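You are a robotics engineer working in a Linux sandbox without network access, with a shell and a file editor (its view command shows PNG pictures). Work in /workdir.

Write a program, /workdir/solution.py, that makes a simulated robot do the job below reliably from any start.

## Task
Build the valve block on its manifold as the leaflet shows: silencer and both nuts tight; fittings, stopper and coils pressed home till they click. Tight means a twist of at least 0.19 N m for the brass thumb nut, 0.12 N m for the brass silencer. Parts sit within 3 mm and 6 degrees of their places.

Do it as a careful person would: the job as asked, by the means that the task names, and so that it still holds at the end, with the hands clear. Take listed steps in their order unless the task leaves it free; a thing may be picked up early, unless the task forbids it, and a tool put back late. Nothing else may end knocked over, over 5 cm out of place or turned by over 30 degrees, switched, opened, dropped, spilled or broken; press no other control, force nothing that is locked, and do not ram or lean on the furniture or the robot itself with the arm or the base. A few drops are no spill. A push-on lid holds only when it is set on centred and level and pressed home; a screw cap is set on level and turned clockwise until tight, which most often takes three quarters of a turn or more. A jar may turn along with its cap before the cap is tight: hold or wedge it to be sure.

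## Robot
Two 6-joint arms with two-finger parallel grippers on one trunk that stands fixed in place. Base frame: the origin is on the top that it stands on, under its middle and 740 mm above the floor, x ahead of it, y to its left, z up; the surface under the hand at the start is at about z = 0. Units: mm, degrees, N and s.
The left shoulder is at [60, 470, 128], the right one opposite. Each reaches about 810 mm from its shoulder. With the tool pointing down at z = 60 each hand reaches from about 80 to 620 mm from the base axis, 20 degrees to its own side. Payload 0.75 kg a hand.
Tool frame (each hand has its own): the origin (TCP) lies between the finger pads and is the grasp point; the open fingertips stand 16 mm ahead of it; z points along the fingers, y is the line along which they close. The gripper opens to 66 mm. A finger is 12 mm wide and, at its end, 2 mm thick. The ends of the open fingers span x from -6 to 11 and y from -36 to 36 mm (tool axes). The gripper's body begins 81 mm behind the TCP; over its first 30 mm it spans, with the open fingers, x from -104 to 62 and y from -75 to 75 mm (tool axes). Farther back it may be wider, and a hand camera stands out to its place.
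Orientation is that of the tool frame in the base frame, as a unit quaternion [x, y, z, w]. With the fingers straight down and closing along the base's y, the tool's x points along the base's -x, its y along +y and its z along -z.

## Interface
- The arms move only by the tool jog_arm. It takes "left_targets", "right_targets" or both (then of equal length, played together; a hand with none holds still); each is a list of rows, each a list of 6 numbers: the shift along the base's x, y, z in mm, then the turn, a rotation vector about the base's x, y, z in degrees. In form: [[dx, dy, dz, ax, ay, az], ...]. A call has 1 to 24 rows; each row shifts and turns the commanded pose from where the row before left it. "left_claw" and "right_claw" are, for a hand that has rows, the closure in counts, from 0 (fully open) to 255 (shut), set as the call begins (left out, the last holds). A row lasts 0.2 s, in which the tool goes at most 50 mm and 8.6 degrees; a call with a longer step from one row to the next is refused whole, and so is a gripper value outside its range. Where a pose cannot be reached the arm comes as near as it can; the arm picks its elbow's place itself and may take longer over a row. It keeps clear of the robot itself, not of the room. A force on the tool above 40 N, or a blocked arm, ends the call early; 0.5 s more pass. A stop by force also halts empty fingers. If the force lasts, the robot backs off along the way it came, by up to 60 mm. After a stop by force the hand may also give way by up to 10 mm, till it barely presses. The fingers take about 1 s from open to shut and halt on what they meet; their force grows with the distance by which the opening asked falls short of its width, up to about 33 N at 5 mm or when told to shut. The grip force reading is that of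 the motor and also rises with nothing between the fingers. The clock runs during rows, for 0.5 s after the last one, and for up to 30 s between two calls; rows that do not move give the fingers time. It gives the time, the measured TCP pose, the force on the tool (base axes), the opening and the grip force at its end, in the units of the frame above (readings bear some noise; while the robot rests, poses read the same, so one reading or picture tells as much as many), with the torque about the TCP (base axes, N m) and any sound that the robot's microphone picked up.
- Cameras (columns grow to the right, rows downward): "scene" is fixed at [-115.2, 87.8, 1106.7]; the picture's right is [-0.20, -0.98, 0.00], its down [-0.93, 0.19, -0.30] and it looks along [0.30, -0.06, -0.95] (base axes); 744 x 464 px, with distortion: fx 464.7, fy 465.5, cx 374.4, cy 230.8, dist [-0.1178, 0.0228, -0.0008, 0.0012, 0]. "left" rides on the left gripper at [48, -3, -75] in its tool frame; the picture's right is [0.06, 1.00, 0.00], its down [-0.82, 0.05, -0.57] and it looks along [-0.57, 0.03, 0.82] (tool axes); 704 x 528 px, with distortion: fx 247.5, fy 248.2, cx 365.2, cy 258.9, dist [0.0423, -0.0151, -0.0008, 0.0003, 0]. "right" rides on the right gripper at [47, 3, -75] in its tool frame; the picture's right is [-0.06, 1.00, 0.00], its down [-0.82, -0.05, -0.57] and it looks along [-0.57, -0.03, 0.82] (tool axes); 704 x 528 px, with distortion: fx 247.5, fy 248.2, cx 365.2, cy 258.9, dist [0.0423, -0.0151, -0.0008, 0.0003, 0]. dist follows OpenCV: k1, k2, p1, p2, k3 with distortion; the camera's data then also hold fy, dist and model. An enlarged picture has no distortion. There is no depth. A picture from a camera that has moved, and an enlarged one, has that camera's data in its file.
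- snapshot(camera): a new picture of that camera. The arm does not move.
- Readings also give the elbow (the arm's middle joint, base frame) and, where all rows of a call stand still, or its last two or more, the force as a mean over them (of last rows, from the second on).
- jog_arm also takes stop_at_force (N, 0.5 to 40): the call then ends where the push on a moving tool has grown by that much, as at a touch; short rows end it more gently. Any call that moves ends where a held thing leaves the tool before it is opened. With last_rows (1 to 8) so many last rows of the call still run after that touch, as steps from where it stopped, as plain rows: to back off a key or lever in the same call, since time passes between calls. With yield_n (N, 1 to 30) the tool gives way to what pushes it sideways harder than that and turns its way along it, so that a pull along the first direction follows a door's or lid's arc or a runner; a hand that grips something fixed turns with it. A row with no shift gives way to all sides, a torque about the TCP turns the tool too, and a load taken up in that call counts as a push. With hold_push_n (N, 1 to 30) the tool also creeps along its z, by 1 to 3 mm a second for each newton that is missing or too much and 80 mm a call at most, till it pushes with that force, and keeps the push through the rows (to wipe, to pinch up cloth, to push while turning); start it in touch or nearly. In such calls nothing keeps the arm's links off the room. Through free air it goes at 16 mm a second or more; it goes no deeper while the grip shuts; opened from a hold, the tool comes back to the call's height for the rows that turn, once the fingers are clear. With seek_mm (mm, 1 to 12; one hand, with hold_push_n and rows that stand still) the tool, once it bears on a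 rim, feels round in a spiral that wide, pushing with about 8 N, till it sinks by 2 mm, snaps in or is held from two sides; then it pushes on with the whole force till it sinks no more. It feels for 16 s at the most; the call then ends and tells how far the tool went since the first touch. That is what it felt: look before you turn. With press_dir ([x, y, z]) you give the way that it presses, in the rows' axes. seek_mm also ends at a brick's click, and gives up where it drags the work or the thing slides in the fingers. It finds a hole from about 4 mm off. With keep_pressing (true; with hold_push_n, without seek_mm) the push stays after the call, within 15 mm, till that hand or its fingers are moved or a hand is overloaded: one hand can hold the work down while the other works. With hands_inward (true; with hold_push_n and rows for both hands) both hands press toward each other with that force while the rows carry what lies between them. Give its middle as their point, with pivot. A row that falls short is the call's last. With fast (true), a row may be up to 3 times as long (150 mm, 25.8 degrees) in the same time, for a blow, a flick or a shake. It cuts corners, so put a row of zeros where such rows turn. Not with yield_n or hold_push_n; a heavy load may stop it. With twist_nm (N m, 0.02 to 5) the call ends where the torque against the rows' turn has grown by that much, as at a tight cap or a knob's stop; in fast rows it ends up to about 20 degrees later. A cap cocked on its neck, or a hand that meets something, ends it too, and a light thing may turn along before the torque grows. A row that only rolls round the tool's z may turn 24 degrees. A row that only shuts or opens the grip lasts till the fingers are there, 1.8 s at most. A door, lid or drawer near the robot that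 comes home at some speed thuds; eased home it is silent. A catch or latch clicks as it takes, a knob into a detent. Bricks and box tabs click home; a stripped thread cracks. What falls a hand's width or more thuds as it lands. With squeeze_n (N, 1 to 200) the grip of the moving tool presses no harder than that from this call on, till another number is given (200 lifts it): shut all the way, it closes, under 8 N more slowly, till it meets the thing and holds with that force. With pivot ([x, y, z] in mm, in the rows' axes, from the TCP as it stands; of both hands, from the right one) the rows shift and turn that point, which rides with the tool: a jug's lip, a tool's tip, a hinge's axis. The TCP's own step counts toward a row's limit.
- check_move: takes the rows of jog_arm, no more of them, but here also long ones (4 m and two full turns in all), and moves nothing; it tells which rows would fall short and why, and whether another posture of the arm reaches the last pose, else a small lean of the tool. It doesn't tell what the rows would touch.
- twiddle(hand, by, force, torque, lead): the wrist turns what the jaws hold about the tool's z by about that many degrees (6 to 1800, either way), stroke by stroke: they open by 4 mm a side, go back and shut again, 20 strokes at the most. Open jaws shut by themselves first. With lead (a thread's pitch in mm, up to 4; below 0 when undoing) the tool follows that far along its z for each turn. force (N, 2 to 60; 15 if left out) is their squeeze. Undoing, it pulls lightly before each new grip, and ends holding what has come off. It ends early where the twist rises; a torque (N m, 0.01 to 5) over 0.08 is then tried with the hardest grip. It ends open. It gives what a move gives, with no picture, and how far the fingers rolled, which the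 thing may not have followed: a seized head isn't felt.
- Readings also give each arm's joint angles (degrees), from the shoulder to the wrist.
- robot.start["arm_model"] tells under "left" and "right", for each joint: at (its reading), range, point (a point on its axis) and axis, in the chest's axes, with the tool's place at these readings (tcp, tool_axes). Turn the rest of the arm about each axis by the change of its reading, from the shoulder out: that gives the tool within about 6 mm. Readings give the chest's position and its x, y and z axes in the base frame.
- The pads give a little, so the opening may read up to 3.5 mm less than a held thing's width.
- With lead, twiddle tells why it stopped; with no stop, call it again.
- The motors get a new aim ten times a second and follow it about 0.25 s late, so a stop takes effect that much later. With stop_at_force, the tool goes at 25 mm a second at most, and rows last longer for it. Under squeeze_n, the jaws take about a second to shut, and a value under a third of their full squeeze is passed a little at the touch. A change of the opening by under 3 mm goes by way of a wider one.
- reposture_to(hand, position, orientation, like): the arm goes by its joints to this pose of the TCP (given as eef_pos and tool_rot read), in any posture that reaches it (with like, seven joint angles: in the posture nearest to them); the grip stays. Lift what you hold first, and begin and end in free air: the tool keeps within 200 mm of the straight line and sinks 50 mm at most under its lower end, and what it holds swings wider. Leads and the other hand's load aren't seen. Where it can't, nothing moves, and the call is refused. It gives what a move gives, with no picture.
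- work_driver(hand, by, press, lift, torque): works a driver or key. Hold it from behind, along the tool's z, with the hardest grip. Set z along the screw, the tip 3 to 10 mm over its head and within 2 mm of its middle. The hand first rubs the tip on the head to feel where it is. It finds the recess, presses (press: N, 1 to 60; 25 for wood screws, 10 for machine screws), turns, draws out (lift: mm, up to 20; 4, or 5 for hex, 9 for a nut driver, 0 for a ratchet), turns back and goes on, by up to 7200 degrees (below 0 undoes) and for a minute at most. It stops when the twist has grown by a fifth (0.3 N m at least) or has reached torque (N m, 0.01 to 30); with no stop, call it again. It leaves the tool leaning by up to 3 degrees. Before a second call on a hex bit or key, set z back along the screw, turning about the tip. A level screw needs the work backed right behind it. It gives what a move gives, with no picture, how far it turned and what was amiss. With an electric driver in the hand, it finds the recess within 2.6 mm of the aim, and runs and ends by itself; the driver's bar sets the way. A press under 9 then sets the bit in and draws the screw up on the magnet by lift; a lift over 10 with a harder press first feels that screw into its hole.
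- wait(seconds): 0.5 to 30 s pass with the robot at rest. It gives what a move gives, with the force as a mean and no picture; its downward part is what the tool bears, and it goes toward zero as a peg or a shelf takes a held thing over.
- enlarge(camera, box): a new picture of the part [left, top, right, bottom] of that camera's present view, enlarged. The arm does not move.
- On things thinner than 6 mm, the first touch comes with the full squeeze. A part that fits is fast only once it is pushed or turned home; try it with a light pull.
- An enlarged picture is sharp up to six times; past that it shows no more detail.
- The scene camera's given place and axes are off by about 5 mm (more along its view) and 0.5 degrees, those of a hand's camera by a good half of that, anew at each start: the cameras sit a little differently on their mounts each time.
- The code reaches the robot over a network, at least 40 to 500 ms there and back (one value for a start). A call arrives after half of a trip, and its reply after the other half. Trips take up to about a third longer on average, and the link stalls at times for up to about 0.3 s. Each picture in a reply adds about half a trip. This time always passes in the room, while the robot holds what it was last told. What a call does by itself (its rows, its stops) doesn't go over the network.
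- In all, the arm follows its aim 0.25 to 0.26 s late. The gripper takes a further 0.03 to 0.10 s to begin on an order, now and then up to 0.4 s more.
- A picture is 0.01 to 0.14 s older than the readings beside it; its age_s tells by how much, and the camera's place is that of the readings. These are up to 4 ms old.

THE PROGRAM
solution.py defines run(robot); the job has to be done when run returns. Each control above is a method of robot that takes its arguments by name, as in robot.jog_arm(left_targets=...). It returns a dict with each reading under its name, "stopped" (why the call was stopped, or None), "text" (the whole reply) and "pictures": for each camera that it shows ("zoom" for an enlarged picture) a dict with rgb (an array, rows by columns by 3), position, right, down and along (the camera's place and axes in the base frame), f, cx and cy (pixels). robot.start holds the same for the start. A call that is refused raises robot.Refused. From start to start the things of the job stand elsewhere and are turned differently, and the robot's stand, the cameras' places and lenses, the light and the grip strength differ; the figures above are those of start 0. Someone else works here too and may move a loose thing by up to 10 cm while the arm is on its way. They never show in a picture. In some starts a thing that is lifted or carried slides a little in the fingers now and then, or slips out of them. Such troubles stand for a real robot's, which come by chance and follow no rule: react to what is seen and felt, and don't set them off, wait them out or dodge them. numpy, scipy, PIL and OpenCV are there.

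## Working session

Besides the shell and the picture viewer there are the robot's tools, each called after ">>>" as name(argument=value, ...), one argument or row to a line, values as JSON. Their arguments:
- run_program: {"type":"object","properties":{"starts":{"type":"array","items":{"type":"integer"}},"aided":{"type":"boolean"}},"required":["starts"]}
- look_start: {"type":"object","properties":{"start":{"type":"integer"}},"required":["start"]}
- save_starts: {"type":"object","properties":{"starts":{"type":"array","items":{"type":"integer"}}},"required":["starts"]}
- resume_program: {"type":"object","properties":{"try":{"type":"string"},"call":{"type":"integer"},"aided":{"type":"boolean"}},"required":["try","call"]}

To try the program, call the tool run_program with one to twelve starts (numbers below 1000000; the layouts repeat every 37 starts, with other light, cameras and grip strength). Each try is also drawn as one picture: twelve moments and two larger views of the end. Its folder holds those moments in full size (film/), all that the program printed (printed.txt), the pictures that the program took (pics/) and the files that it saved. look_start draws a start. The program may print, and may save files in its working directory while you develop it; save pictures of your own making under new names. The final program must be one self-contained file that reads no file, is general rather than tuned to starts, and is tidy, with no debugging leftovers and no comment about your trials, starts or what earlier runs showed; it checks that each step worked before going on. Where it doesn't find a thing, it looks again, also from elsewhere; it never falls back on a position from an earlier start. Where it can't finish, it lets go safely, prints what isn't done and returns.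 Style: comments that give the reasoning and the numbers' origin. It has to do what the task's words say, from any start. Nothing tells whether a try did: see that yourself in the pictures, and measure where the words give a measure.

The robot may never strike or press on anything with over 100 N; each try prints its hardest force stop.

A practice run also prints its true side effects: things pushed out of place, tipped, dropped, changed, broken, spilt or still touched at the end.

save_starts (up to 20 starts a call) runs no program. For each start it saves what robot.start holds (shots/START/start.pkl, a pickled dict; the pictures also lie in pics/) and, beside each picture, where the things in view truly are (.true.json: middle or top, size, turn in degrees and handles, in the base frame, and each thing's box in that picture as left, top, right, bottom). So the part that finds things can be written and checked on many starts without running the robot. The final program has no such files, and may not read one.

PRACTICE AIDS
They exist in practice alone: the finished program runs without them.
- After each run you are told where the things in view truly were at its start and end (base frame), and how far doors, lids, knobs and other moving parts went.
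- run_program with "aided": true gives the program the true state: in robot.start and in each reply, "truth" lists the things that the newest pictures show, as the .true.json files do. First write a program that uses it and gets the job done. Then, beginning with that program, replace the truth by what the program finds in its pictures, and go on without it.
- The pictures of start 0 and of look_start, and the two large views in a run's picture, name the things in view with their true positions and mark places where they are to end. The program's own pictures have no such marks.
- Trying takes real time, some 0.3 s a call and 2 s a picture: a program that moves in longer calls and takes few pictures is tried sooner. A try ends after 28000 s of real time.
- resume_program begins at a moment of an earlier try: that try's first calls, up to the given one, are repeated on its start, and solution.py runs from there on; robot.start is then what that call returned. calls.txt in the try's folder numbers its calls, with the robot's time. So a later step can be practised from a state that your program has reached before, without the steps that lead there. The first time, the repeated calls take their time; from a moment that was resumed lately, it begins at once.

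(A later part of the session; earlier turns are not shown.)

```bash
cd /workdir && cat src/e_cell.py
```

```text
# ----------------------------------------------------------------------------------------------
# The work cell: what stands where, and how a hand gets about and looks
# ----------------------------------------------------------------------------------------------

class Thing:
    def __init__(self, name, shape, T):
        self.name, self.shape, self.T = name, shape, T

    def middle(self):
        return carry(self.T, self.shape.middle)


class Part(Thing):
    """A loose part, until it has a seat."""

    def __init__(self, kind, T):
        super().__init__(kind.name, kind.shape, T)
        self.kind, self.seat = kind, None
        self.error = np.zeros(3)  # by how much the hand that last looked at it in its seat saw it displaced
        self.fitted = None  # its pose in that look, if it could be made out


def bodies_of(things):
    return [(solid, thing.T) for thing in things for solid in thing.shape.solids]


def lowest_of(bodies):
    return min(carry(T, solid.corners)[:, 2].min() for solid, T in bodies)


class Room:
    """The things to keep clear of, as a cloud of points on their skins; only those over the height above."""

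    def __init__(self, things, above):
        self.clouds = [carry(thing.T, thing.shape.skin) for thing in things]
        self.clouds = [cloud[cloud[:, 2] > above] for cloud in self.clouds]
        self.clouds = [cloud for cloud in self.clouds if len(cloud)]
        self.low, self.high = (np.array([end(cloud, 0) for cloud in self.clouds]) for end in (np.min, np.max))

    def clearance(self, T, opening, load=(), cap=30.0, floor=0.0):
        """The least gap, up to cap, round a hand at T and its load of (solid, pose in the tool).

        Fingers and load are measured against a table of the height floor.
        """
        low = fingers_at(T, opening) + [(solid, T @ place) for solid, place in load]
        high = [(box, T) for box in HAND_BODY]
        gap = min(cap, lowest_of(low) - floor, lowest_of(high))
        for solid, at in low + high:
            corners = carry(at, solid.corners)
            low, high = corners.min(0) - max(gap, 0), corners.max(0) + max(gap, 0)
            for k in np.flatnonzero(((self.high > low) & (self.low < high)).all(1)):
                points = self.clouds[k]
                for axis in (2, 1, 0):
                    points = points[(points[:, axis] > low[axis]) & (points[:, axis] < high[axis])]
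                gap = solid.distance(carry(inv(at), points)).min(initial=gap)
        return gap


class Cell:
    def __init__(self, robot):
        self.robot = robot
        self.arms = [Arm(robot, hand) for hand in ("left", "right")]
        self.things = [Thing("mast", MAST, MAST_POSE), Thing("mast's foot", MAST_FOOT, np.eye(4))]
        self.things += [Thing("arm base", ARM_BASE, pose((*arm.chain.shoulder[:2], 0))) for arm in self.arms]
        self.manifold = None
        self.sightings = []

    def room(self, part, T=None):
        """The room round a part. Given its pose, what it stands on is left out: fingertips may come close to that."""
        return Room([thing for thing in self.things if thing is not part], -1.0 if T is None else part.shape.bottom(T) + 2)

    # Getting about

    def raised(self, arm, q, lift, pull):
        """q with the wrist so much higher and nearer to the shoulder, and the tool turned alike."""
        T, points, _ = arm.chain.forward(q)
        wrist = points[4] - arm.chain.shoulder
        height = wrist[2] + lift
        longest = arm.chain.upper + arm.chain.fore - 8
        radius = min(max(norm(wrist[:2]) - pull, min(norm(wrist[:2]), 260)), np.sqrt(max(longest ** 2 - height ** 2, 1)))
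        found = arm.chain.solve(shifted(T, np.r_[unit(wrist[:2]) * radius, height] - wrist))
        return found if arm.margin(found) > 0 else q

    def toward_body(self, arm, tool):
        """The way to the mast or the arm's base, where the hand could meet one of them; else zero."""
        for axis, reach in ((np.zeros(3), 175), (arm.chain.shoulder, 245)):
            way = (axis - tool[:3, 3]) * (1, 1, 0)
            if norm(way) < reach:
                return unit(way)
        return np.zeros(3)

    def backed(self, arm, q, by):
        """q with the hand so much farther from the robot's body, if it is near that."""
        tool = arm.true_pose(q)
        found = arm.joints_for(shifted(tool, (EZ / 4 - self.toward_body(arm, tool)) * by))
        return found if self.toward_body(arm, tool).any() and arm.margin(found) > 0 else q

    def route(self, arm, goal):
        """A path to the joint readings goal: the lowest of a few that keeps clear of everything."""
        room, load = self.room(arm.held), arm.load(np.eye(4))

        def gap(q):  # a part that has been moved may stand anywhere, and the tallest is 46 mm high
            return room.clearance(arm.true_pose(q), arm.opening, load, floor=35.0)

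        ends = [(arm.true_pose(q)[:3, 3], gap(q)) for q in (arm.q, goal)]

        def spare(q):  # the gap asked for grows with the distance from a tight start or goal
            here = arm.true_pose(q)[:3, 3]
            return gap(q) - min(25, *[min(0.8 * end, end) - 1 + 0.15 * norm(here - point) for point, end in ends])

        def near_body(path):
            return any(self.toward_body(arm, arm.true_pose(q)).any() for q in path)

        best, detours = (-10, None), ((0, 0), (40, 0), (80, 0), (0, 60), (50, 80), (130, 40), (100, 160), (160, 260))
        for (lift, pull), back in itertools.product(detours, (0, 80) if near_body([arm.q, goal]) else (0,)):
            first, last = self.backed(arm, arm.q, back), self.backed(arm, goal, back)
            stops = [arm.q, first, self.raised(arm, first, lift, pull), self.raised(arm, last, lift, pull), last, goal]
            stops = [arm.q] + [b for a, b in zip(stops, stops[1:-1]) if b is not a and b is not goal] + [goal]
            path = [q for a, b in zip(stops, stops[1:]) for q in arm.sweep(a, b, 20)]
            worst = min(map(spare, path))
            if worst > best[0] and near_body(path) and not arm.allows(stops[1:]):
                worst = min(worst, 0) - 6
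            if worst > best[0]:
                best = (worst, stops)
            if worst >= 0:
                break
        if not best[1]:
            raise Trouble("no free way was found for the %s hand" % arm.hand)
        return [q for a, b in zip(best[1], best[1][1:]) for q in arm.sweep(a, b)]

    def other(self, arm):
        return self.arms[arm is self.arms[0]]

    def in_the_way(self, arm):
        """Whether the other hand is near the middle of the table."""
        return self.other(arm).true_pose()[1, 3] * arm.side > -330

    def travel(self, arm, goal):
        if self.in_the_way(arm):
            self.park(self.other(arm))
        self.go(arm, goal)

    def go(self, arm, goal):
        if np.isnan(goal).any():
            raise Trouble("the %s arm is too short" % arm.hand)
        for _ in range(2):
            if arm.follow(self.route(arm, goal)):
                return
        raise Trouble("the %s arm was stopped on its way: %s" % (arm.hand, arm.why))

    def park(self, arm):
        self.go(arm, arm.joints_for(pose(arm.chain.shoulder * (1, 1, 0) + (260, 0, 230), DOWN)))

    # Looking

    def lens(self, arm, q, opening):
        """A view with no picture: what the hand's camera would take in at the readings q."""
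        view = View(self.robot.start["pictures"][arm.hand], arm.true_pose(q) @ arm.mount)
        view.blockers = fingers_at(arm.true_pose(q), opening)
        return view

    def note(self, *values):  # note
        pass  # note
  # note
    def look(self, arm, points=None, zoom=6.0):
        """A picture from the hand's camera; given points, the part of it that holds them."""
        box = None
        if points is not None:
            lens = self.lens(arm, arm.q, arm.opening)
            pixels = np.clip(lens.project(points), 0, lens.size)
            size = lens.size * np.clip((np.ptp(pixels, axis=0) / lens.size).max(), 1 / zoom, 1)
            corner = np.clip((pixels.min(0) + pixels.max(0) - size) / 2, 0, lens.size - size)
            if size[0] < 0.8 * lens.size[0]:
                box = [int(v) for v in np.r_[corner, corner + size]]
        if box:
            picture = self.robot.enlarge(camera=arm.hand, box=box)["pictures"]["zoom"]
        else:
            picture = self.robot.snapshot(camera=arm.hand)["pictures"][arm.hand]
        arm.read_camera(picture)
        view = View(picture, arm.true_pose() @ arm.mount)
        view.blockers = fingers_at(arm.true_pose(), arm.opening)
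        return view

    def viewpoint(self, arm, target, distance, roll=0.0, lean=0.0, side=0.0):
        """Joint readings that show target just over the fingertips, or None.

        The hand is rolled from its arm's plane, and leans outward and sideways by about as much as
        asked: more outward where the arm is too short.
        """
        room, load = self.room(arm.held), arm.load(np.eye(4))
        outward = rot(EZ * heading(target - arm.chain.shoulder))
        sight = unit(vec(-0.15, 0, 1))
        for more, far in sorted(itertools.product((0, -10, 10, 20, 30, 40, 50), (0, 40, 80, 140)), key=lambda c: abs(c[0]) * 3 + c[1]):
            R = outward @ rot((side, -min(lean + more, 55), 0)) @ rot(EZ * roll) @ DOWN
            T = pose(target - R @ (sight * (distance + far) + arm.mount[:3, 3]), R)
            q = arm.joints_for(T)
            if arm.margin(q) > 5 and room.clearance(T, arm.opening, load) >= 28:
                return q
        return None

    # Calibration

    def find_manifold(self, arm):
        """Look for the manifold from high up, from one place after another."""
        first = [self.manifold.middle()] if self.manifold else []
        for target in first + [vec(x, y * arm.side, DECK) for x, y in ((300, 0), (300, 130), (220, -100), (400, -100), (180, 100), (420, 120))]:
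            goal = self.viewpoint(arm, target, 380, roll=-heading(target - arm.chain.shoulder))
            if goal is not None:
                self.travel(arm, goal)
                fit = find_manifold(self.look(arm))
                if fit.support > 0.7 and fit.count > 200:
                    return fit
        raise Trouble("the manifold was not found")

    def calibrate(self):
        """Find the joints' offsets, the cameras' mounts, the manifold and the leaflet."""
        wall = Thing("the room behind the manifold", Shape([Box((140, 300), (-300, 300), (-DECK, 300))], spacing=15.0), None)
        overviews = []
        for arm in self.arms:
            fit = self.find_manifold(arm)
            overviews.append((arm, arm.q, fit.view))
            if not self.manifold:
                self.manifold = Thing("manifold", MANIFOLD, pose((*fit.T[:2, 3], DECK), rot(EZ * heading(fit.T[:3, 0]))))
                self.things += [self.manifold, wall]
            self.note_sighting(arm, fit)
            # Distance, roll, lean and side lean vary as widely as the job's own poses will.
            for distance, roll, lean, side in ((270, -10, 0, 0), (240, 100, 0, 0), (240, 50, 10, 22), (230, 0, 40, 0),
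                                               (380, -30, 45, 0), (250, -70, 10, -20), (230, 40, -10, 0)):
                wall.T = self.manifold.T
                goal = self.viewpoint(arm, carry(wall.T, (-15, 35 * arm.side, 0)), distance, roll * arm.side, lean, side * arm.side)
                if goal is not None:
                    self.travel(arm, goal)
                    self.sight_manifold(arm, self.look(arm, carry(wall.T, MANIFOLD_FACE.corners * 1.25)), 7.0)
            if sum(seen[0] is arm for seen in self.sightings) < 4:
                raise Trouble("the %s camera saw the manifold too seldom to be trusted" % arm.hand)
        self.find_leaflet(overviews, wall)

    def sight_manifold(self, arm, view, play):
        M = self.manifold.T
        fit = Fit(view, MANIFOLD_FACE, M, (play, play, play, 2, 2, 2), [(s, M) for s in MANIFOLD_PINS.solids],
                  facing(view, M, vec(-15, 0, 0)), 2.0)
        if fit.support > 0.65 and fit.count > 120:
            self.note_sighting(arm, fit)

    def find_leaflet(self, overviews, wall):
        """Put the leaflet's stand in the place of the wall that stood in for it, if it is found."""
        M = shifted(self.manifold.T, -EZ * DECK)
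        for further in [None] + [(arm, y) for y in (0, 150, -150) for arm in self.arms]:
            if further:
                arm, y = further
                goal = self.viewpoint(arm, carry(M, (100, y, 0)), 400, 40 * arm.side, 20)
                if goal is None:
                    continue
                self.travel(arm, goal)
                view = self.look(arm)
                overviews = [(arm, arm.q, view)]
            for arm, q, view in overviews:
                view.T, view.blockers = arm.true_pose(q) @ arm.mount, fingers_at(arm.true_pose(q), OPEN)
            views, foot = [view for _, _, view in overviews], inv(LEAFLET_LEAN)
            fits = [Fit(view, LEAFLET, M @ pose((x, y, 0)) @ LEAFLET_LEAN, (12, 12, 1, 0.2, 0.4, 3.5), pivot=foot)
                    for view in views for x in (170, 205, 240) for y in range(-105, 106, 30)]
            # The lines printed on it can pass for its rim in one view, but the paper must end at the rim.
            fit = max(fits, key=lambda fit: fit.support + np.mean([paper_ends(view, fit.T) for view in views]))
            self.note("leaflet", fit.support, fit.count, [round(paper_ends(view, fit.T), 2) for view in views], fit.T)
            if fit.support > 0.75 and fit.count > 70:
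                self.things.remove(wall)
                self.things += [Thing("leaflet", STAND, fit.T), Thing("leaflet's foot", STAND_FOOT, fit.T @ inv(LEAFLET_LEAN))]
                return

    def note_sighting(self, arm, fit):
        """Add a view of the manifold, and fit everything to all views so far."""
        spread = np.linalg.inv(fit.sharpness + 1e-6 * np.eye(6)) + np.diag(vec(0.2, 0.2, 0.3, 0.06, 0.06, 0.05) ** 2)
        weight = np.linalg.inv(np.linalg.cholesky(spread))
        self.sightings.append((arm, arm.q, inv(fit.view.T) @ fit.T @ fit.pivot, fit.pivot, weight))
        # Per arm: six offsets, and the mount's error as the task gives it; then the manifold's place.
        doubt = np.r_[np.tile(vec(2, 2, 2, 2.5, 2.5, 2.5, 3, 3, 3, 0.3, 0.3, 0.3), 2), 50, 50, 0.3, 10]

        def misfit(x):
            M = self.manifold.T @ pose(x[24:27], rot(EZ * x[27]))
            M[2, 3] = DECK + x[26]
            rows = []
            for who, q, seen, pivot, root in self.sightings:
                own = x[12 * self.arms.index(who):]
                camera = who.true_pose(q, own[:6]) @ altered(who.given_mount, own[6:12])
                miss = root @ change_between(camera @ seen, M @ pivot)
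                rows.append(miss / (1 + miss @ miss / 40) ** 0.25)  # a bad view counts for less
            return np.r_[np.ravel(rows), x / doubt]

        guess = np.r_[np.ravel([np.r_[a.offset, change_between(a.given_mount, a.mount)] for a in self.arms]), np.zeros(4)]
        x = least_squares(misfit, guess, x_scale=doubt, method="lm", ftol=1e-3).x
        for who, own in zip(self.arms, x[:24].reshape(2, 12)):
            who.offset, who.mount = own[:6], altered(who.given_mount, own[6:])
        self.manifold.T = self.manifold.T @ pose((x[24], x[25], 0), rot(EZ * x[27]))
```

```bash
cd /workdir && cat src/f_find.py
```

```text
# ----------------------------------------------------------------------------------------------
# Finding the loose parts by their colours and shapes
# ----------------------------------------------------------------------------------------------

# Hue and its tolerance, in degrees, once the table's grey is divided out.
HUES = {"red": (0, 15), "orange": (25, 14), "bronze": (33, 15), "brass": (43, 16), "yellow": (52, 14),
        "green": (131, 40), "blue": (221, 28)}
WARM = ("orange", "bronze", "brass", "yellow")  # these overlap, so a blob of one may be any of them
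# The flat tops of strap and rack are black, but with a sheen they are only a little darker than the table.
GREYS = ("black", "dark", "white")
FAMILIES = (WARM, ("red",), ("green",), ("blue",), ("black",), ("dark",), ("white",))
TABLE = Box((-75, 700), (-650, 610), (0, 30))  # the part of the table that the arms can reach


def ramp(x, zero, one):
    return np.clip((x - zero) / (one - zero), 0, 1)


def disc(diameter):
    return cv2.getStructuringElement(cv2.MORPH_ELLIPSE, (int(diameter) | 1,) * 2)


def stacked(view, shape, T):
    """(colour, outline in pixels) of a shape's solids, the farthest first."""
    height, layers = carry(inv(T), view.T[:3, 3])[2], []
    for solid in sorted(shape.solids, key=lambda s: -abs(s.middle[2] - height)):
        outline = view.silhouette(solid, T)
        if outline is not None and solid.colour == "white":  # only its lit top is brighter than the table
            corners = carry(T, solid.corners)
            top = view.project(corners[np.argsort(corners[:, 2])[4:]]).astype(np.float32)
            layers += [(None, outline), ("white", cv2.convexHull(top)[:, 0])]
        elif outline is not None:
            layers.append((solid.colour, outline))
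    return layers


def fill(canvas, polygon, value):
    cv2.fillPoly(canvas, [np.rint(polygon * 16).astype(np.int32)], value, cv2.LINE_8, 4)


class Blob:
    """A patch of one family of colours; cut tells that it may go on behind a finger or the picture's edge."""

    def __init__(self, family, outline, cut):
        self.family, self.cut = family, cut
        self.middle = (outline.min(0) + outline.max(0)) / 2
        self.size = np.linalg.norm(outline - self.middle, axis=1).max()


class Tints:
    """How much each pixel of a view looks like each of the parts' colours, from 0 to 1.

    clear marks the pixels that may show the table or what is on it: not the fingers, the leaflet or
    the mast. robot marks those that may show the robot's other parts, which have no colour.
    """

    def __init__(self, view, screens, robot, things, grey=None):
        self.view = view
        self.clear = view.cover([(TABLE, np.eye(4))]) & ~view.cover(view.blockers, 1.0) & ~view.cover(screens, 1.0)
        self.robot = view.cover(robot, 3.0)
        self.scale = view.focal[0] / max(view.T[2, 3], 60)  # about so many pixels to the millimetre
        bare = self.clear & ~self.robot & ~view.cover(bodies_of(things), 4.0)
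        shade = view.smooth / self.ground(bare, grey)
        hue, saturation, value = cv2.split(cv2.cvtColor(shade, cv2.COLOR_RGB2HSV))
        glare = ramp(view.smooth[..., 0], 232, 250)  # where red is clipped, warm colours pale and drift toward green
        vivid = ramp(saturation + 0.08 * glare, 0.18, 0.32) * ramp(value * saturation, 0.08, 0.16)
        self.plain = (ramp(saturation, 0.16, 0.1) * ramp(value, 0.6, 0.8) * ramp(value, 1.2, 1.08)).astype(np.float32)
        self.maps = {"black": ramp(value, 0.8, 0.55) * (1 - vivid), "dark": ramp(value, 0.94, 0.78) * (1 - vivid),
                     "white": ramp(shade.min(-1), 1.05, 1.17)}
        self.maps = {colour: image * ~self.robot for colour, image in self.maps.items()}
        for colour, (middle, width) in HUES.items():
            off = wrap(hue - middle)
            off = np.where((off > 0) & (colour in WARM), off * (1 - 0.6 * glare), off)
            self.maps[colour] = vivid * np.exp(-np.square(np.square(off / width)))
        self.maps = {colour: (image * self.clear).astype(np.float32) for colour, image in self.maps.items()}

    def ground(self, bare, grey):
        """The table's colour under every pixel: a smooth mean of the pixels that are near it."""
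        small = cv2.resize(self.view.smooth, None, fx=0.125, fy=0.125, interpolation=cv2.INTER_AREA) + 1
        bare = cv2.resize(bare.astype(np.float32), small.shape[1::-1], interpolation=cv2.INTER_AREA) > 0.9
        enough = bare.mean() > 0.05 or grey is None and bare.any()
        ground = self.grey = np.median(small[bare], 0) if enough else np.median(small, (0, 1)) if grey is None else grey
        blur = float(np.clip(6 * self.scale, 3, 20))
        for near in (0.25, 0.18, 0.13, 0.1):
            weight = (bare * np.exp(-(abs(np.log(small / ground)).max(-1) / near) ** 2)).astype(np.float32)[..., None]
            ground = ((cv2.GaussianBlur(small * weight, (0, 0), blur) + 0.01 * self.grey)
                      / (cv2.GaussianBlur(weight, (0, 0), blur)[..., None] + 0.01))
        return cv2.resize(ground.astype(np.float32), tuple(self.view.size))

    def confirms(self, thing, others):
        """The share of a thing that should show, and of that the shares in its colour and in the table's."""
        layers = stacked(self.view, thing.shape, thing.T)
        if not layers or not any(self.view.inside(outline).any() for _, outline in layers):
            return 0.0, 0.0, 0.0
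        canvas = np.zeros(self.clear.shape, np.uint8)
        for k, (_, outline) in enumerate(layers):
            fill(canvas, outline, k + 1)
        whole = cv2.contourArea(cv2.convexHull(np.vstack([outline for _, outline in layers]).astype(np.float32)))
        near = [other for other in others if norm(other.middle() - thing.middle()) < other.shape.radius + 70 and other is not thing]
        canvas[~self.clear | self.robot | self.view.cover(bodies_of([t for t in near if t.middle()[2] > thing.T[2, 3] - 3]))] = 0
        seen = [cv2.dilate(self.maps[colour], disc(4 * self.scale))[canvas == k + 1]
                for k, (colour, _) in enumerate(layers) if colour]
        seen = np.concatenate(seen)
        if not len(seen):
            return 0.0, 0.0, 0.0
        return np.count_nonzero(canvas) / max(whole, 1), seen.mean(), self.plain[canvas > 0].mean()

    def foreign(self, shape, T, blockers):
        """The share of a shape's visible bulk that shows a colour which it does not have."""
        points = carry(T, shape.middle + 0.8 * (shape.skin - shape.middle))
        points = points[~self.view.hidden(points, self.view.blockers + blockers, 1.0)]
        others = [colour for family in FAMILIES[:4] if not set(family) & set(shape.colours) for colour in family]
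        return self.view.lookup(np.max([self.maps[colour] for colour in others], 0), points).sum() / max(len(points), 1)

    def unexplained(self, things):
        """The maps without what the known things account for."""
        # Anything has shadows and highlights; but the manifold's top is lit, so a black part on it shows.
        parts = self.view.cover(bodies_of([thing for thing in things if thing.shape is not MANIFOLD]), 3.0)
        manifold = [thing for thing in things if thing.shape is MANIFOLD]
        free = ~parts & ~self.view.cover(bodies_of(manifold), 4.0)
        top = self.view.cover([(MANIFOLD_TOP, thing.T) for thing in manifold]) & ~parts
        maps = {"white": self.maps["white"] * free, "black": self.maps["black"] * (free | top),
                "dark": self.maps["dark"] * free + self.maps["black"] * top}
        for family in FAMILIES[:4]:
            free = ~self.view.cover(bodies_of([thing for thing in things if set(thing.shape.colours) & set(family)]), 2.5)
            maps.update({colour: self.maps[colour] * free for colour in family})
        return maps

    def blobs(self, things):
        """The patches of colour that no known thing explains."""
        maps, found = self.unexplained(things), []
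        rim = cv2.erode(self.clear.astype(np.uint8), disc(5), borderValue=0) == 0
        for family in FAMILIES:
            # Holes in the manifold and shadows' cores are black too, but narrower than any black part.
            least = {"black": 14, "dark": 12, "white": 10}.get(family[0], 5)
            mask = (np.max([maps[colour] for colour in family], 0) > 0.6).astype(np.uint8)
            mask = cv2.morphologyEx(mask, cv2.MORPH_OPEN, disc(least * self.scale * 0.9))
            for outline in cv2.findContours(mask, cv2.RETR_EXTERNAL, cv2.CHAIN_APPROX_NONE)[0]:
                if len(outline) > 8:
                    found.append(Blob(family, self.view.on_level(outline[::3, 0], 15.0), rim[outline[:, 0, 1], outline[:, 0, 0]].any()))
        return found

    def match(self, maps, shape, T, reach):
        """Slide a shape by up to reach (mm) to where its colours fit best: (likeness, pose).

        Likeness is the share of its coloured faces that have their colour, less the share of a
        narrow band round it that has the colour too.
        """
        view, middle = self.view, carry(T, shape.middle)
        cell = max(0.7, shape.radius / 45)
        zoom, at = 1 / (cell * view.scale_at(middle)), view.project(middle)
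        layers = [(colour, (outline - at) * zoom) for colour, outline in stacked(view, shape, T)]
        if not layers:
            return -1.0, T
        half = np.minimum(np.ceil(np.max([abs(outline).max(0) for _, outline in layers], 0) + 4 / cell + 2), 300).astype(int)
        canvas = np.zeros(2 * half[::-1] + 1, np.uint8)
        for colour, outline in layers:
            fill(canvas, outline + half, 2 + shape.colours.index(colour) if colour else 1)
        band = (cv2.dilate(canvas, disc(8 / cell)) > 0) & (cv2.dilate((canvas > 1).astype(np.uint8), disc(3)) == 0)
        masks = [canvas == 2 + k for k in range(len(shape.colours))]
        areas = np.array([mask.sum() for mask in masks]) + 1e-3
        shares, slide = np.sqrt(areas) / np.sqrt(areas).sum(), int(reach / cell)
        warp, likeness = np.c_[np.eye(2) * zoom, half + slide - at * zoom], 0
        for colour, mask, area, share in zip(shape.colours, masks, areas, shares):
            window = cv2.warpAffine(maps[colour], warp, tuple(2 * (half + slide) + 1))
            spill = 0.5 if colour in ("black", "dark") else 1.0  # its own shadow lies round a black part
            pattern = share * (mask / area - spill * band / (band.sum() + 1))
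            if area < 1:  # a colour that this pose hides must not be there
                pattern = (canvas > 0) * -cell ** 2 / 100
            likeness = likeness + cv2.matchTemplate(window, pattern.astype(np.float32), cv2.TM_CCORR)
        row, column = np.unravel_index(likeness.argmax(), likeness.shape)
        there = view.on_level(at + (vec(column, row) - slide) / zoom, middle[2])[0]
        return float(likeness.max()), shifted(T, there - middle)


def fit_loose(view, kind, T, blockers, play=2.5):
    """Fit a part that rests at about T. A round one that lies may have tipped on to its thin end."""
    lying = kind.round and abs(T[2, 2]) < 0.5
    length = play * max(1, kind.shape.radius / 40) if abs(T[2, 1]) < 0.5 else play  # a bar's ends are less sure
    spin = 0.01 if kind.round and not lying else min(4.0, 120 * play / 2.5 / kind.shape.radius)
    along = rot(EZ * heading(T[:3, 2])) if lying else rot(EZ * (heading(T[:3, 1]) - 90))
    pivot = inv(T) @ pose(carry(T, kind.shape.middle), along)
    spread = (play, length, 1.5, 0.3, 4 if lying else 0.3, spin)
    fit = Fit(view, kind.shape, T, spread, blockers, pivot)
    if kind is not BLOCK:
        return fit
    # Turned over, the block has the same outline and colour. The holes in its base tell, or from the side its seam.
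    over = pose(kind.shape.middle, rot(EX * 180)) @ pose(-kind.shape.middle)
    fits = [fit, Fit(view, kind.shape, fit.T @ over, spread, blockers, over @ pivot)]
    slants = [angle_between(view.T[:3, 3] - fit.T[:3, 3], -fit.T[:3, 2]) for fit in fits]
    if min(slants) > 65:
        return max(fits, key=lambda fit: (fit.support - 0.4) * fit.count)
    showing = np.argmin(slants)
    face, *holes = view.lookup(view.smooth.mean(-1), carry(fits[showing].T, np.outer((0, -20, 20), EX)))
    return fits[showing if max(holes) < 0.8 * face else 1 - showing]


class Finder:
    """Keeps the cell's list of loose parts true to what the hands' cameras show."""

    CELL = 20.0

    def __init__(self, cell, stock):
        self.cell, self.stock = cell, stock  # stock: how many there are of each kind
        grid = np.meshgrid(*[np.arange(a + 25, b - 20, self.CELL) for a, b in TABLE.ends[:2]], [15.0])
        self.spots = np.stack(grid, -1).reshape(-1, 3)
        self.doubt = np.ones(len(self.spots))  # how much each spot still wants looking at
        self.greys = {}
        self.fallen = set()  # the kinds of which one has been dropped

    def loose(self, kind=None):
        return [t for t in self.cell.things if isinstance(t, Part) and not t.seat and kind in (None, t.kind)]

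    def missing(self, kind):
        return self.stock[kind] - sum(isinstance(t, Part) and t.kind is kind for t in self.cell.things)

    def standing(self):
        """The manifold and the parts that are not in a hand."""
        held = [arm.held for arm in self.cell.arms]
        return [t for t in self.cell.things if t is self.cell.manifold or isinstance(t, Part) and t not in held]

    def tints(self, arm, view):
        view.blockers = view.blockers + arm.load(arm.true_pose())
        fixed = [thing for thing in self.cell.things if not isinstance(thing, Part) and thing is not self.cell.manifold]
        robot = bodies_of([thing for thing in fixed if thing.shape in (ARM_BASE, MAST_FOOT)])
        screens = bodies_of([thing for thing in fixed if thing.shape not in (ARM_BASE, MAST_FOOT)])
        tints = Tints(view, screens, robot + arm.bodies()[:1] + self.cell.other(arm).bodies(), self.standing(), self.greys.get(arm))
        self.greys[arm] = tints.grey
        return tints

    def suspect(self, point, radius, weight):
        self.doubt += weight * (np.linalg.norm((self.spots - point)[:, :2], axis=1) < radius)

    def forget(self, part):
        """A part is not where it was. Whoever moved it, it will not have gone much over 10 cm."""
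        self.cell.things.remove(part)
        self.suspect(part.middle(), 130, 2.0)

    def lose(self, part):
        self.fallen.add(part.kind)
        self.forget(part)

    def observe(self, arm):
        """Take a wide picture, drop the parts that it belies and add those that it newly shows."""
        view = self.cell.look(arm)
        tints = self.tints(arm, view)
        self.doubt[self.shown(view, self.cell.things)] *= 0.1
        for part in [part for part in self.loose() if part is not arm.held]:
            shown, agreement, bare = tints.confirms(part, self.standing())
            if shown > 0.55 and agreement < 0.55 and bare > 0.3 and view.scale_at(part.middle()) > 0.45:
                self.forget(part)
        tried, blobs = [], tints.blobs(self.standing())
        while blobs and len(tried) < 24:
            tried.append(min(blobs, key=lambda blob: norm(blob.middle - view.T[:3, 3])))
            if self.examine(arm, tints, tried[-1]):
                blobs = tints.blobs(self.standing())
            blobs = [blob for blob in blobs if not any(blob.family == t.family and norm(blob.middle - t.middle) < 10 for t in tried)]
        return tints

    def examine(self, arm, tints, blob):
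        """Enlarge a blob and add the part that it is; if that fails, it is worth another look."""
        # Parts of one colour may touch and make one blob; but any piece of a black bar would pass for a coil.
        least = 0.6 * blob.size if blob.family[0] in GREYS else 0.3 * min(blob.size, 40)
        most = 2 * blob.size if blob.cut else 4 * blob.size + 5 * (blob.family == ("red",))
        kinds = [kind for kind in self.stock if set(kind.shape.colours) & set(blob.family)
                 and least < kind.shape.radius < most and (self.missing(kind) > 0 or self.loose(kind) and kind not in (STRAP, RACK))]
        eye, part = tints.view.T[:3, 3], None
        if kinds and norm((eye - blob.middle)[:2]) < 1.4 * eye[2]:
            if tints.view.scale_at(blob.middle) < 1.5:
                radius = max(55, 1.3 * blob.size, 2.3 * max(kind.shape.radius for kind in kinds) - blob.size)
                tints = self.tints(arm, self.cell.look(arm, around(blob.middle, radius)))
            part, hope = self.identify(tints, kinds, blob)
            if not part:
                self.suspect(blob.middle, min(blob.size, 90) + 20, hope ** 4)
        if part:
            self.cell.things.append(part)
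        return part

    def supports(self, kind, rest, middle):
        """Heights on which a part near middle may rest: the table, the manifold, the rack or its holes."""
        heights = [0.0]
        for thing in [self.cell.manifold] + self.loose(RACK):
            top, here = thing.shape.solids[0], carry(inv(thing.T), middle)
            if kind is not RACK and (abs(here - top.middle) < top.high - top.middle + 12)[:2].all():
                heights.append(thing.T[2, 3] + top.high[2])
                if kind in (SILENCER, FITTING, STOPPER) and rest is kind.rests[0]:
                    heights.append(heights[-1] - kind.shape.solids[0].z[1])
        return heights

    def oddness(self, kind, rest):
        """How much more proof a rest needs: parts stand upright, unless they are slim or have fallen."""
        if rest is kind.rests[0]:
            return 0.0
        return 0.04 if kind in self.fallen or kind in (SILENCER, FITTING, STOPPER) and rest is kind.rests[1] else 0.14

    def solids_near(self, point, above):
        """The solids near a point that reach over a height, and so may hide what lies there."""
        near = bodies_of([thing for thing in self.standing() if norm(thing.middle() - point) < thing.shape.radius + 80])
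        return [(solid, T) for solid, T in near if carry(T, solid.corners)[:, 2].max() > above]

    def identify(self, tints, kinds, blob):
        """The part of these kinds, however it lies, that explains a blob best, or None; and its score."""
        view, known, middle, size = tints.view, self.standing(), blob.middle, blob.size
        maps, pixel, trials = tints.unexplained(known), view.project(middle), []
        for kind in kinds:
            reach = min(max(size, kind.shape.radius - 0.6 * size) + 6, kind.shape.radius + size)
            step = 15 if kind.shape.radius < 50 else 4
            for rest in kind.rests:
                upright = abs(rest[2, 2]) > 0.9
                yaws = [0] if kind.round and upright else range(0, 180 if upright and 180 in kind.turns else 360, step)
                for height in self.supports(kind, rest, middle):
                    spot = view.on_level(pixel, height + carry(rest, kind.shape.middle)[2])[0]
                    found = [tints.match(maps, kind.shape, pose((*spot[:2], height), rot(EZ * yaw)) @ rest, reach) for yaw in yaws]
                    found.sort(key=lambda match: -match[0])
                    turned = [match for match in found if angle_between(match[1][:3, 0] + match[1][:3, 2], found[0][1][:3, 0] + found[0][1][:3, 2]) > 70]
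                    odd = self.oddness(kind, rest) + 0.03 * (height > 0)
                    trials += [(likeness - odd, odd, kind, T) for likeness, T in found[:1] + turned[:1]]
        trials.sort(key=lambda trial: -trial[0])
        best = (0.0, None)
        for likeness, odd, kind, T in trials[:6]:
            if likeness < max(0.4, trials[0][0] - 0.25):
                break
            fit = fit_loose(view, kind, T, self.solids_near(middle, kind.shape.bottom(T) + 17))
            likeness = tints.match(maps, kind.shape, fit.T, 0)[0]
            whole = view.lookup(tints.clear, carry(fit.T, kind.shape.skin)).mean()
            if kind in (STRAP, RACK):  # a dark edge of the furniture looks like a bar too, but has no ends
                beyond = carry(fit.T, kind.shape.middle + np.outer((-1, 1), EY) * (kind.shape.radius + 9))
                whole *= (view.lookup(tints.clear, beyond) & (view.lookup(maps["black"], beyond) < 0.7)).all()
            score = likeness + fit.support - odd
            self.cell.note("  try", kind.name, likeness, fit.support, whole, blob.cut, fit.T)
            if score > best[0]:
                sure = likeness > 0.5 + 2 * odd and fit.support > 0.45 + odd and whole > 0.9 and not (blob.cut and odd and whole < 0.99)
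                best = (score, Part(kind, fit.T) if sure else None)
        self.cell.note("blob", blob.family[0], blob.middle.round(), blob.size, best[1] and best[1].name)
        return best[1], best[0]

    def pinpoint(self, arm, part):
        """From close by, measure where a loose part is. If it does not fit its place, find it anew."""
        self.observe(arm)
        if part not in self.cell.things:
            raise Changed("the %s is gone from its place" % part.name)
        view = self.cell.look(arm, around(part.middle(), part.shape.radius + 22))
        self.cell.things.remove(part)
        fit = fit_loose(view, part.kind, part.T, self.solids_near(part.middle(), part.shape.bottom(part.T) + 17))
        part.T, tints = fit.T, self.tints(arm, view)
        likeness = tints.match(tints.unexplained(self.standing()), part.shape, fit.T, 0)[0]
        self.cell.note("pinpoint", part.name, fit.support, likeness, fit.T, fit.change if fit.count else None)
        if fit.support < 0.75 or likeness < 0.6:
            found, score = self.identify(tints, [part.kind], Blob(part.shape.colours, around(part.middle(), 10), False))
            if found and score > likeness + fit.support + 0.05:
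                part.T = found.T
            elif likeness + fit.support < 1.0:
                self.suspect(part.middle(), 130, 2.0)
                raise Changed("no %s is to be made out at its place" % part.name)
        self.cell.things.append(part)

    def shown(self, view, things):
        """Which spots a view shows well, with room for a whole part round each."""
        eye = view.T[:3, 3]
        away = np.linalg.norm((self.spots - eye)[:, :2], axis=1)
        shown = (away < 1.1 * eye[2]) & (carry(inv(view.T), self.spots)[:, 2] > 60)
        tall = bodies_of([thing for thing in things if not isinstance(thing, Part) and thing.shape is not MANIFOLD])
        for offset in ((25, 0, 0), (-25, 0, 0), (0, 25, 0), (0, -25, 0)):
            points = self.spots[shown] + offset
            shown[shown] = view.inside(view.project(points)) & ~view.hidden(points, view.blockers, 1.0)
        shown[shown] = ~view.hidden(self.spots[shown] + EZ * 15, tall, 0.0)
        return shown

    def search(self, kinds, tries=24):
        """Look from one place after another until all the parts of these kinds are known."""
        cell, options = self.cell, []
        if all(self.missing(kind) <= 0 for kind in kinds):
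            return True
        for arm in cell.arms:
            for x, y, roll in itertools.product(range(20, 621, 100), range(-60, 561, 120), (-60, 0, 60)):
                goal = cell.viewpoint(arm, vec(x, y * arm.side, 0), 330, roll, -5)
                if goal is not None:
                    options.append([arm, goal, self.shown(cell.lens(arm, goal, OPEN), cell.things), 1.0])
        for _ in range(tries):
            def worth(option):  # doubt cleared, for the time that it takes (about 25 joint degrees a second)
                arm, goal, shown, fresh = option
                return fresh * self.doubt[shown].sum() / (5 + abs(goal - arm.q).max() / 25 + 5 * cell.in_the_way(arm))

            option = max(options, key=worth)
            option[3] *= 0.05
            option[0].set_claw(OPEN)
            cell.travel(*option[:2])
            self.observe(option[0])
            if all(self.missing(kind) <= 0 for kind in kinds):
                return True
        return False
```

```bash
cd /workdir && cat src/g_plan.py
```

```text
# ----------------------------------------------------------------------------------------------
# Choosing a hand and a grasp. Costs are in points; ten of them are about 25 degrees of lean.
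# ----------------------------------------------------------------------------------------------

HOVER = 45.0  # the hand stops and looks this far over a grasp: the tallest part then passes under it


class Grasp:
    """The tool's pose G in a part's frame, and the part's width between the fingers."""

    def __init__(self, G, width, cost=0.0):
        self.G, self.width, self.cost = G, width, cost
        self.lean = angle_between(G[:3, 2], -EZ)


@functools.cache
def grasps_of(kind):
    """The grasps of a kind. Those that lean past 55 degrees serve only for a part that has tumbled."""
    found, leans = [], sorted({*range(-55, 60, 5), *range(-165, 181, 15)})
    for closing, width, spots, lowest in kind.grips:
        for spot, lean, flip in itertools.product(spots, leans, (0,) if len(kind.turns) > 1 else (0, 180)):
            R = rot(EZ * closing) @ rot(EY * lean) @ rot(EZ * flip) @ DOWN
            # The tips go up to 7 mm past the spot; their corners, 6 mm aside, stay above lowest.
            room = (spot[2] - lowest - 6 * abs(np.sin(lean * RAD))) / max(np.cos(lean * RAD), 0.3)
            deepest = float(np.clip(room, 1.0, 7.0)) if abs(lean) < 58 else 6.0
            for past in sorted({deepest, min(deepest, 3.0)}):
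                cost = 0.12 * norm(spot[:2]) + 0.6 * (deepest - past) + 3 * (width > 50)
                found.append(Grasp(pose(spot - R[:, 2] * (TIP - past), R), width, cost))
    return found


def stances(kind, T):
    """The poses that are the same as T, for a part that looks alike when turned."""
    return T @ kind.spins


class Hold:
    """One way for an arm to have a grasp on a part at the pose T, with room for the given opening."""

    def __init__(self, arm, grasp, T, opening, cost):
        self.arm, self.grasp, self.T, self.opening, self.cost = arm, grasp, T, opening, cost
        self.tool = T @ grasp.G


class Holds:
    """All ways to have a part at a pose, by arm and grasp. The hand must also reach a place higher by rise.

    bound is what each costs at least, from the joints alone. The room round the hand takes longer
    to work out, so that is left until best is asked.
    """

    def __init__(self, planner, kind, T, room, rise=HOVER, slacks=(8, 5, 3), grasps=None, arms=None):
        self.cell, self.room, self.rise, self.slacks, self.known = planner.cell, room, rise, slacks, {}
        self.grasps, self.arms = grasps or grasps_of(kind), arms or planner.cell.arms
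        self.poses = stances(kind, T)
        tools = self.poses[None] @ np.array([grasp.G for grasp in self.grasps])[:, None]
        lean = np.arccos(np.clip(-tools[..., 2, 2], -1, 1)) / RAD
        tips = tools[..., 2, 3] + TIP * tools[..., 2, 2] - 6 * abs(tools[..., 2, 0])
        # The fingers close about level, or as nearly so as a tilted part allows. A grasp that is had is possible.
        slant, fit = abs(tools[..., 2, 1]), (lean < 58) & ((tips > kind.shape.bottom(T) + 0.4) | bool(grasps))
        fit &= slant < np.clip(slant[fit].min(initial=1) + 0.05, 0.13, 0.55)
        tools, lean = tools[fit], lean[fit]
        self.costs = np.full((len(self.arms), *fit.shape), np.inf)
        for costs, arm in zip(self.costs, self.arms):
            low = arm.joints_for(tools)
            margin = np.minimum(arm.margin(low), arm.margin(arm.joints_for(pose(EZ * rise) @ tools)))
            # With the camera on the high side it looks straight down and hardly sees what is below a part.
            cost = lean * np.where(tools[:, 2, 0] > 0, 0.3, 0.15) + (lean / 25) ** 2 + 25 / np.maximum(margin, 1) + abs(low[:, 5]) / 90
            for failed in planner.failed[arm]:
                cost += 10 * (np.linalg.norm((tools - failed) * (2, 2, 2, 0.03), axis=(1, 2)) < 1.4)  # 25 degrees or 45 mm
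            costs[fit] = np.where(margin > 3, cost, np.inf)
        self.costs += vec(*[grasp.cost / 2 for grasp in self.grasps])[:, None]
        self.bound = self.costs.min(-1)

    def best(self, index):
        """The cheapest hold for a flat index into bound, or None."""
        if index not in self.known:
            row, column = divmod(index, len(self.grasps))
            arm, grasp, costs = self.arms[row], self.grasps[column], self.costs[row, column]
            best, limit = None, np.inf
            for stance in np.argsort(costs):
                if costs[stance] >= limit:
                    break
                tool = self.poses[stance] @ grasp.G
                tight, opening = self.tightness(tool, grasp.width)
                cost = costs[stance] + tight
                if cost < limit:
                    cost += self.crowding(arm, tool)
                if cost < limit:
                    best, limit = Hold(arm, grasp, self.poses[stance], opening, cost), cost
            self.known[index], self.bound[row, column] = best, limit
        return self.known[index]

    def tightness(self, tool, width):
        """The cost of a lack of room, and the opening that makes the best of it."""
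        best = (np.inf, None)
        for k, slack in enumerate(self.slacks):
            opening = min(width + 2 * slack, OPEN)
            gap = self.room.clearance(tool, opening, cap=7.0, floor=-20.0)
            if gap > 1.5:
                best = min(best, ((7 - gap) ** 2 / 2.5 + 1.5 * k, opening))
            if not -5 < gap < 5.1:  # a smaller opening cannot do better
                break
        return best

    def crowding(self, arm, tool):
        """The cost of being near the robot's body, where the controller has the last word.

        The aim runs up to 4 mm ahead of the hand, and the part may turn out to lie a little nearer.
        """
        cell, toward = self.cell, self.cell.toward_body(arm, tool)
        if not toward.any():
            return 0.0
        cost = np.inf
        for spare, price in ((2, 15.0), (7, 0.0)):
            low, high = (arm.joints_for(shifted(tool, (toward - 0.6 * EZ) * spare + EZ * rise)) for rise in (0, self.rise))
            if np.isnan([low, high]).any():
                break
            first, last = (cell.backed(arm, q, 80) for q in (arm.q, high))
            if not arm.allows([cell.raised(arm, first, 80, 100), cell.raised(arm, last, 80, 100), last, high, low], 3):
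                break
            cost = price
        return cost


def best_pair(first, second, limit=np.inf):
    """The arm and grasp that suit two places best: (cost, hold, hold), or (inf, None, None)."""
    bound, best = (first.bound + second.bound).ravel(), (np.inf, None, None)
    for index in np.argsort(bound):
        if bound[index] >= min(limit, best[0]):
            break
        there = second.best(index)
        here = there and first.best(index)
        if here and here.cost + there.cost < min(limit, best[0]):
            best = (here.cost + there.cost, here, there)
    return best


class Move:
    """Take a part by one hold and let it go by another: in its seat, or else on the table."""

    def __init__(self, cost, part=None, take=None, leave=None, home=False):
        self.cost, self.part, self.take, self.leave, self.home = cost, part, take, leave, home


class Planner:
    def __init__(self, cell):
        self.cell = cell
        self.failed = {arm: [] for arm in cell.arms}  # tool poses that came to nothing: others are tried first

    def at_rest(self, part):
        return Holds(self, part.kind, part.T, self.cell.room(part, part.T))

    def at_seat(self, seat, part, **choice):
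        """Holds at a seat. A leaning hand feels its way in less well, so lean costs more here."""
        S = self.cell.manifold.T @ seat.T
        holds = Holds(self, seat.kind, S, self.cell.room(part, S), seat.entry + 25, (3,), **choice)
        holds.costs += vec(*[0.4 * grasp.lean + (grasp.lean / 10) ** 2 for grasp in holds.grasps])[:, None]
        holds.bound = holds.costs.min(-1)
        return holds

    def spots(self, part, room, rests):
        """(cost, pose) of free places for a part on the table, in the middle where both arms reach."""
        kind, points, found = part.kind, np.vstack(room.clouds), []
        things = cKDTree(points[points[:, 2] < 150, :2])
        outline = kind.shape.skin[::max(1, len(kind.shape.skin) // 80)]
        for rest in rests:
            upright = abs(rest[2, 2]) > 0.9
            yaws = [0] if kind.round and upright else range(0, 180 if upright else 360, 30)
            for x, y, yaw in itertools.product(range(110, 481, 30), range(-240, 241, 30), yaws):
                T = pose((x, y, 0), rot(EZ * yaw)) @ rest
                gap = things.query(carry(T, outline)[:, :2])[0].min()
                if gap > 18 and np.hypot(x, y) > 175 and np.hypot(x - 60, abs(y) - 470) > 250:
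                    found.append((max(0, 45 - gap) ** 2 / 100 + norm(T[:3, 3] - self.cell.manifold.middle()) / 100, T))
        return [found[k] for k in np.random.default_rng(0).permutation(len(found))[:900]]

    def plan(self, parts, seat):
        """The best next move toward filling a seat with one of these parts."""
        ways, best = [], Move(np.inf)
        for part in parts:
            ways.append((part, self.at_rest(part), self.at_seat(seat, part)))
            cost, take, leave = best_pair(*ways[-1][1:], best.cost)
            best = Move(cost, part, take, leave, True) if take else best
        # Setting a part down to take it anew costs time, and a slim one may topple.
        detour = 22 if seat.kind in (SILENCER, FITTING, STOPPER) else 16
        for part, start, end in sorted(ways, key=lambda way: way[1].bound.min()):
            if start.bound.min() + end.bound.min() + detour + 4 < best.cost:
                best = self.by_table(part, start, end, detour, best)
        return best if best.part else self.make_way(parts)

    def by_table(self, part, start, end, detour, best):
        """The best move to a spot from which the seat is easier, if it beats the move best.

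        Where no spot leads to the seat, as for a part on its head, any that stands it more upright will do.
        """
        room, options = self.cell.room(part), []
        for cost, T in self.spots(part, room, part.kind.rests if tilt_of(part.T) > 30 else part.kind.rests[:1]):
            options.append((detour + cost, Holds(self, part.kind, T, room), 200 + tilt_of(T) / 2))

        def bound(option):
            cost, there, hopeless = option
            return cost + (start.bound + there.bound).min() + min((there.bound + end.bound).min(), hopeless)

        for count in range(min(150, len(options))):
            if count % 10 == 0:  # the bounds rise as holds turn out to be blocked
                options.sort(key=bound, reverse=True)
                if bound(options[-1]) >= best.cost:
                    break
            cost, there, hopeless = options.pop()
            first, take, leave = best_pair(start, there, best.cost - cost)
            if take:
                cost += first + min(best_pair(there, end, best.cost - cost - first)[0], hopeless)
                best = Move(cost, part, take, leave) if cost < best.cost else best
        return best

    def make_way(self, parts):
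        """No hand gets at any of these parts: a move that takes a neighbour away."""
        def distance(point):
            return min(norm(point - part.middle()) for part in parts)

        def frees(gone):
            rest = [thing for thing in self.cell.things if thing not in gone + parts]
            ways = [Holds(self, part.kind, part.T, Room(rest, part.shape.bottom(part.T) + 2)) for part in parts]
            return any(best_pair(holds, holds, 150)[1] for holds in ways)

        others = [thing for thing in self.cell.things if isinstance(thing, Part) and thing.kind.grips and not thing.seat
                  and thing not in parts and distance(thing.middle()) < thing.shape.radius + 110]
        if others and frees(others):
            for other in sorted(others, key=lambda thing: distance(thing.middle()) - thing.shape.radius - 200 * frees([thing])):
                room, start = self.cell.room(other), self.at_rest(other)
                for _, T in sorted(self.spots(other, room, other.kind.rests[:2]), key=lambda spot: spot[0] + tilt_of(spot[1])):
                    if distance(T[:3, 3]) > other.shape.radius + 120:
                        cost, take, leave = best_pair(start, Holds(self, other.kind, T, room), 60)
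                        if take:
                            return Move(cost, other, take, leave)
        raise Trouble("no hand can get at the %s" % parts[0].name)

    def as_held(self, arm):
        """Narrows a choice of holds to the grasp that an arm has."""
        return {"arms": [arm], "grasps": [Grasp(inv(arm.hold), arm.width)]}

    def spot_for(self, arm, near):
        """A hold by which to set down what an arm has, however it has it, not far from a point."""
        part, room, options = arm.held, self.cell.room(arm.held), []
        for cost, T in self.spots(part, room, part.kind.rests):
            holds = Holds(self, part.kind, T, room, **self.as_held(arm))
            options.append((cost + holds.bound.min() + tilt_of(T) / 3 + norm(T[:3, 3] - near) / 30, holds))
        for _, holds in sorted(options, key=lambda option: option[0]):
            if holds.best(0):
                return holds.best(0)
        raise Trouble("there is no place to set down the %s" % part.name)
```

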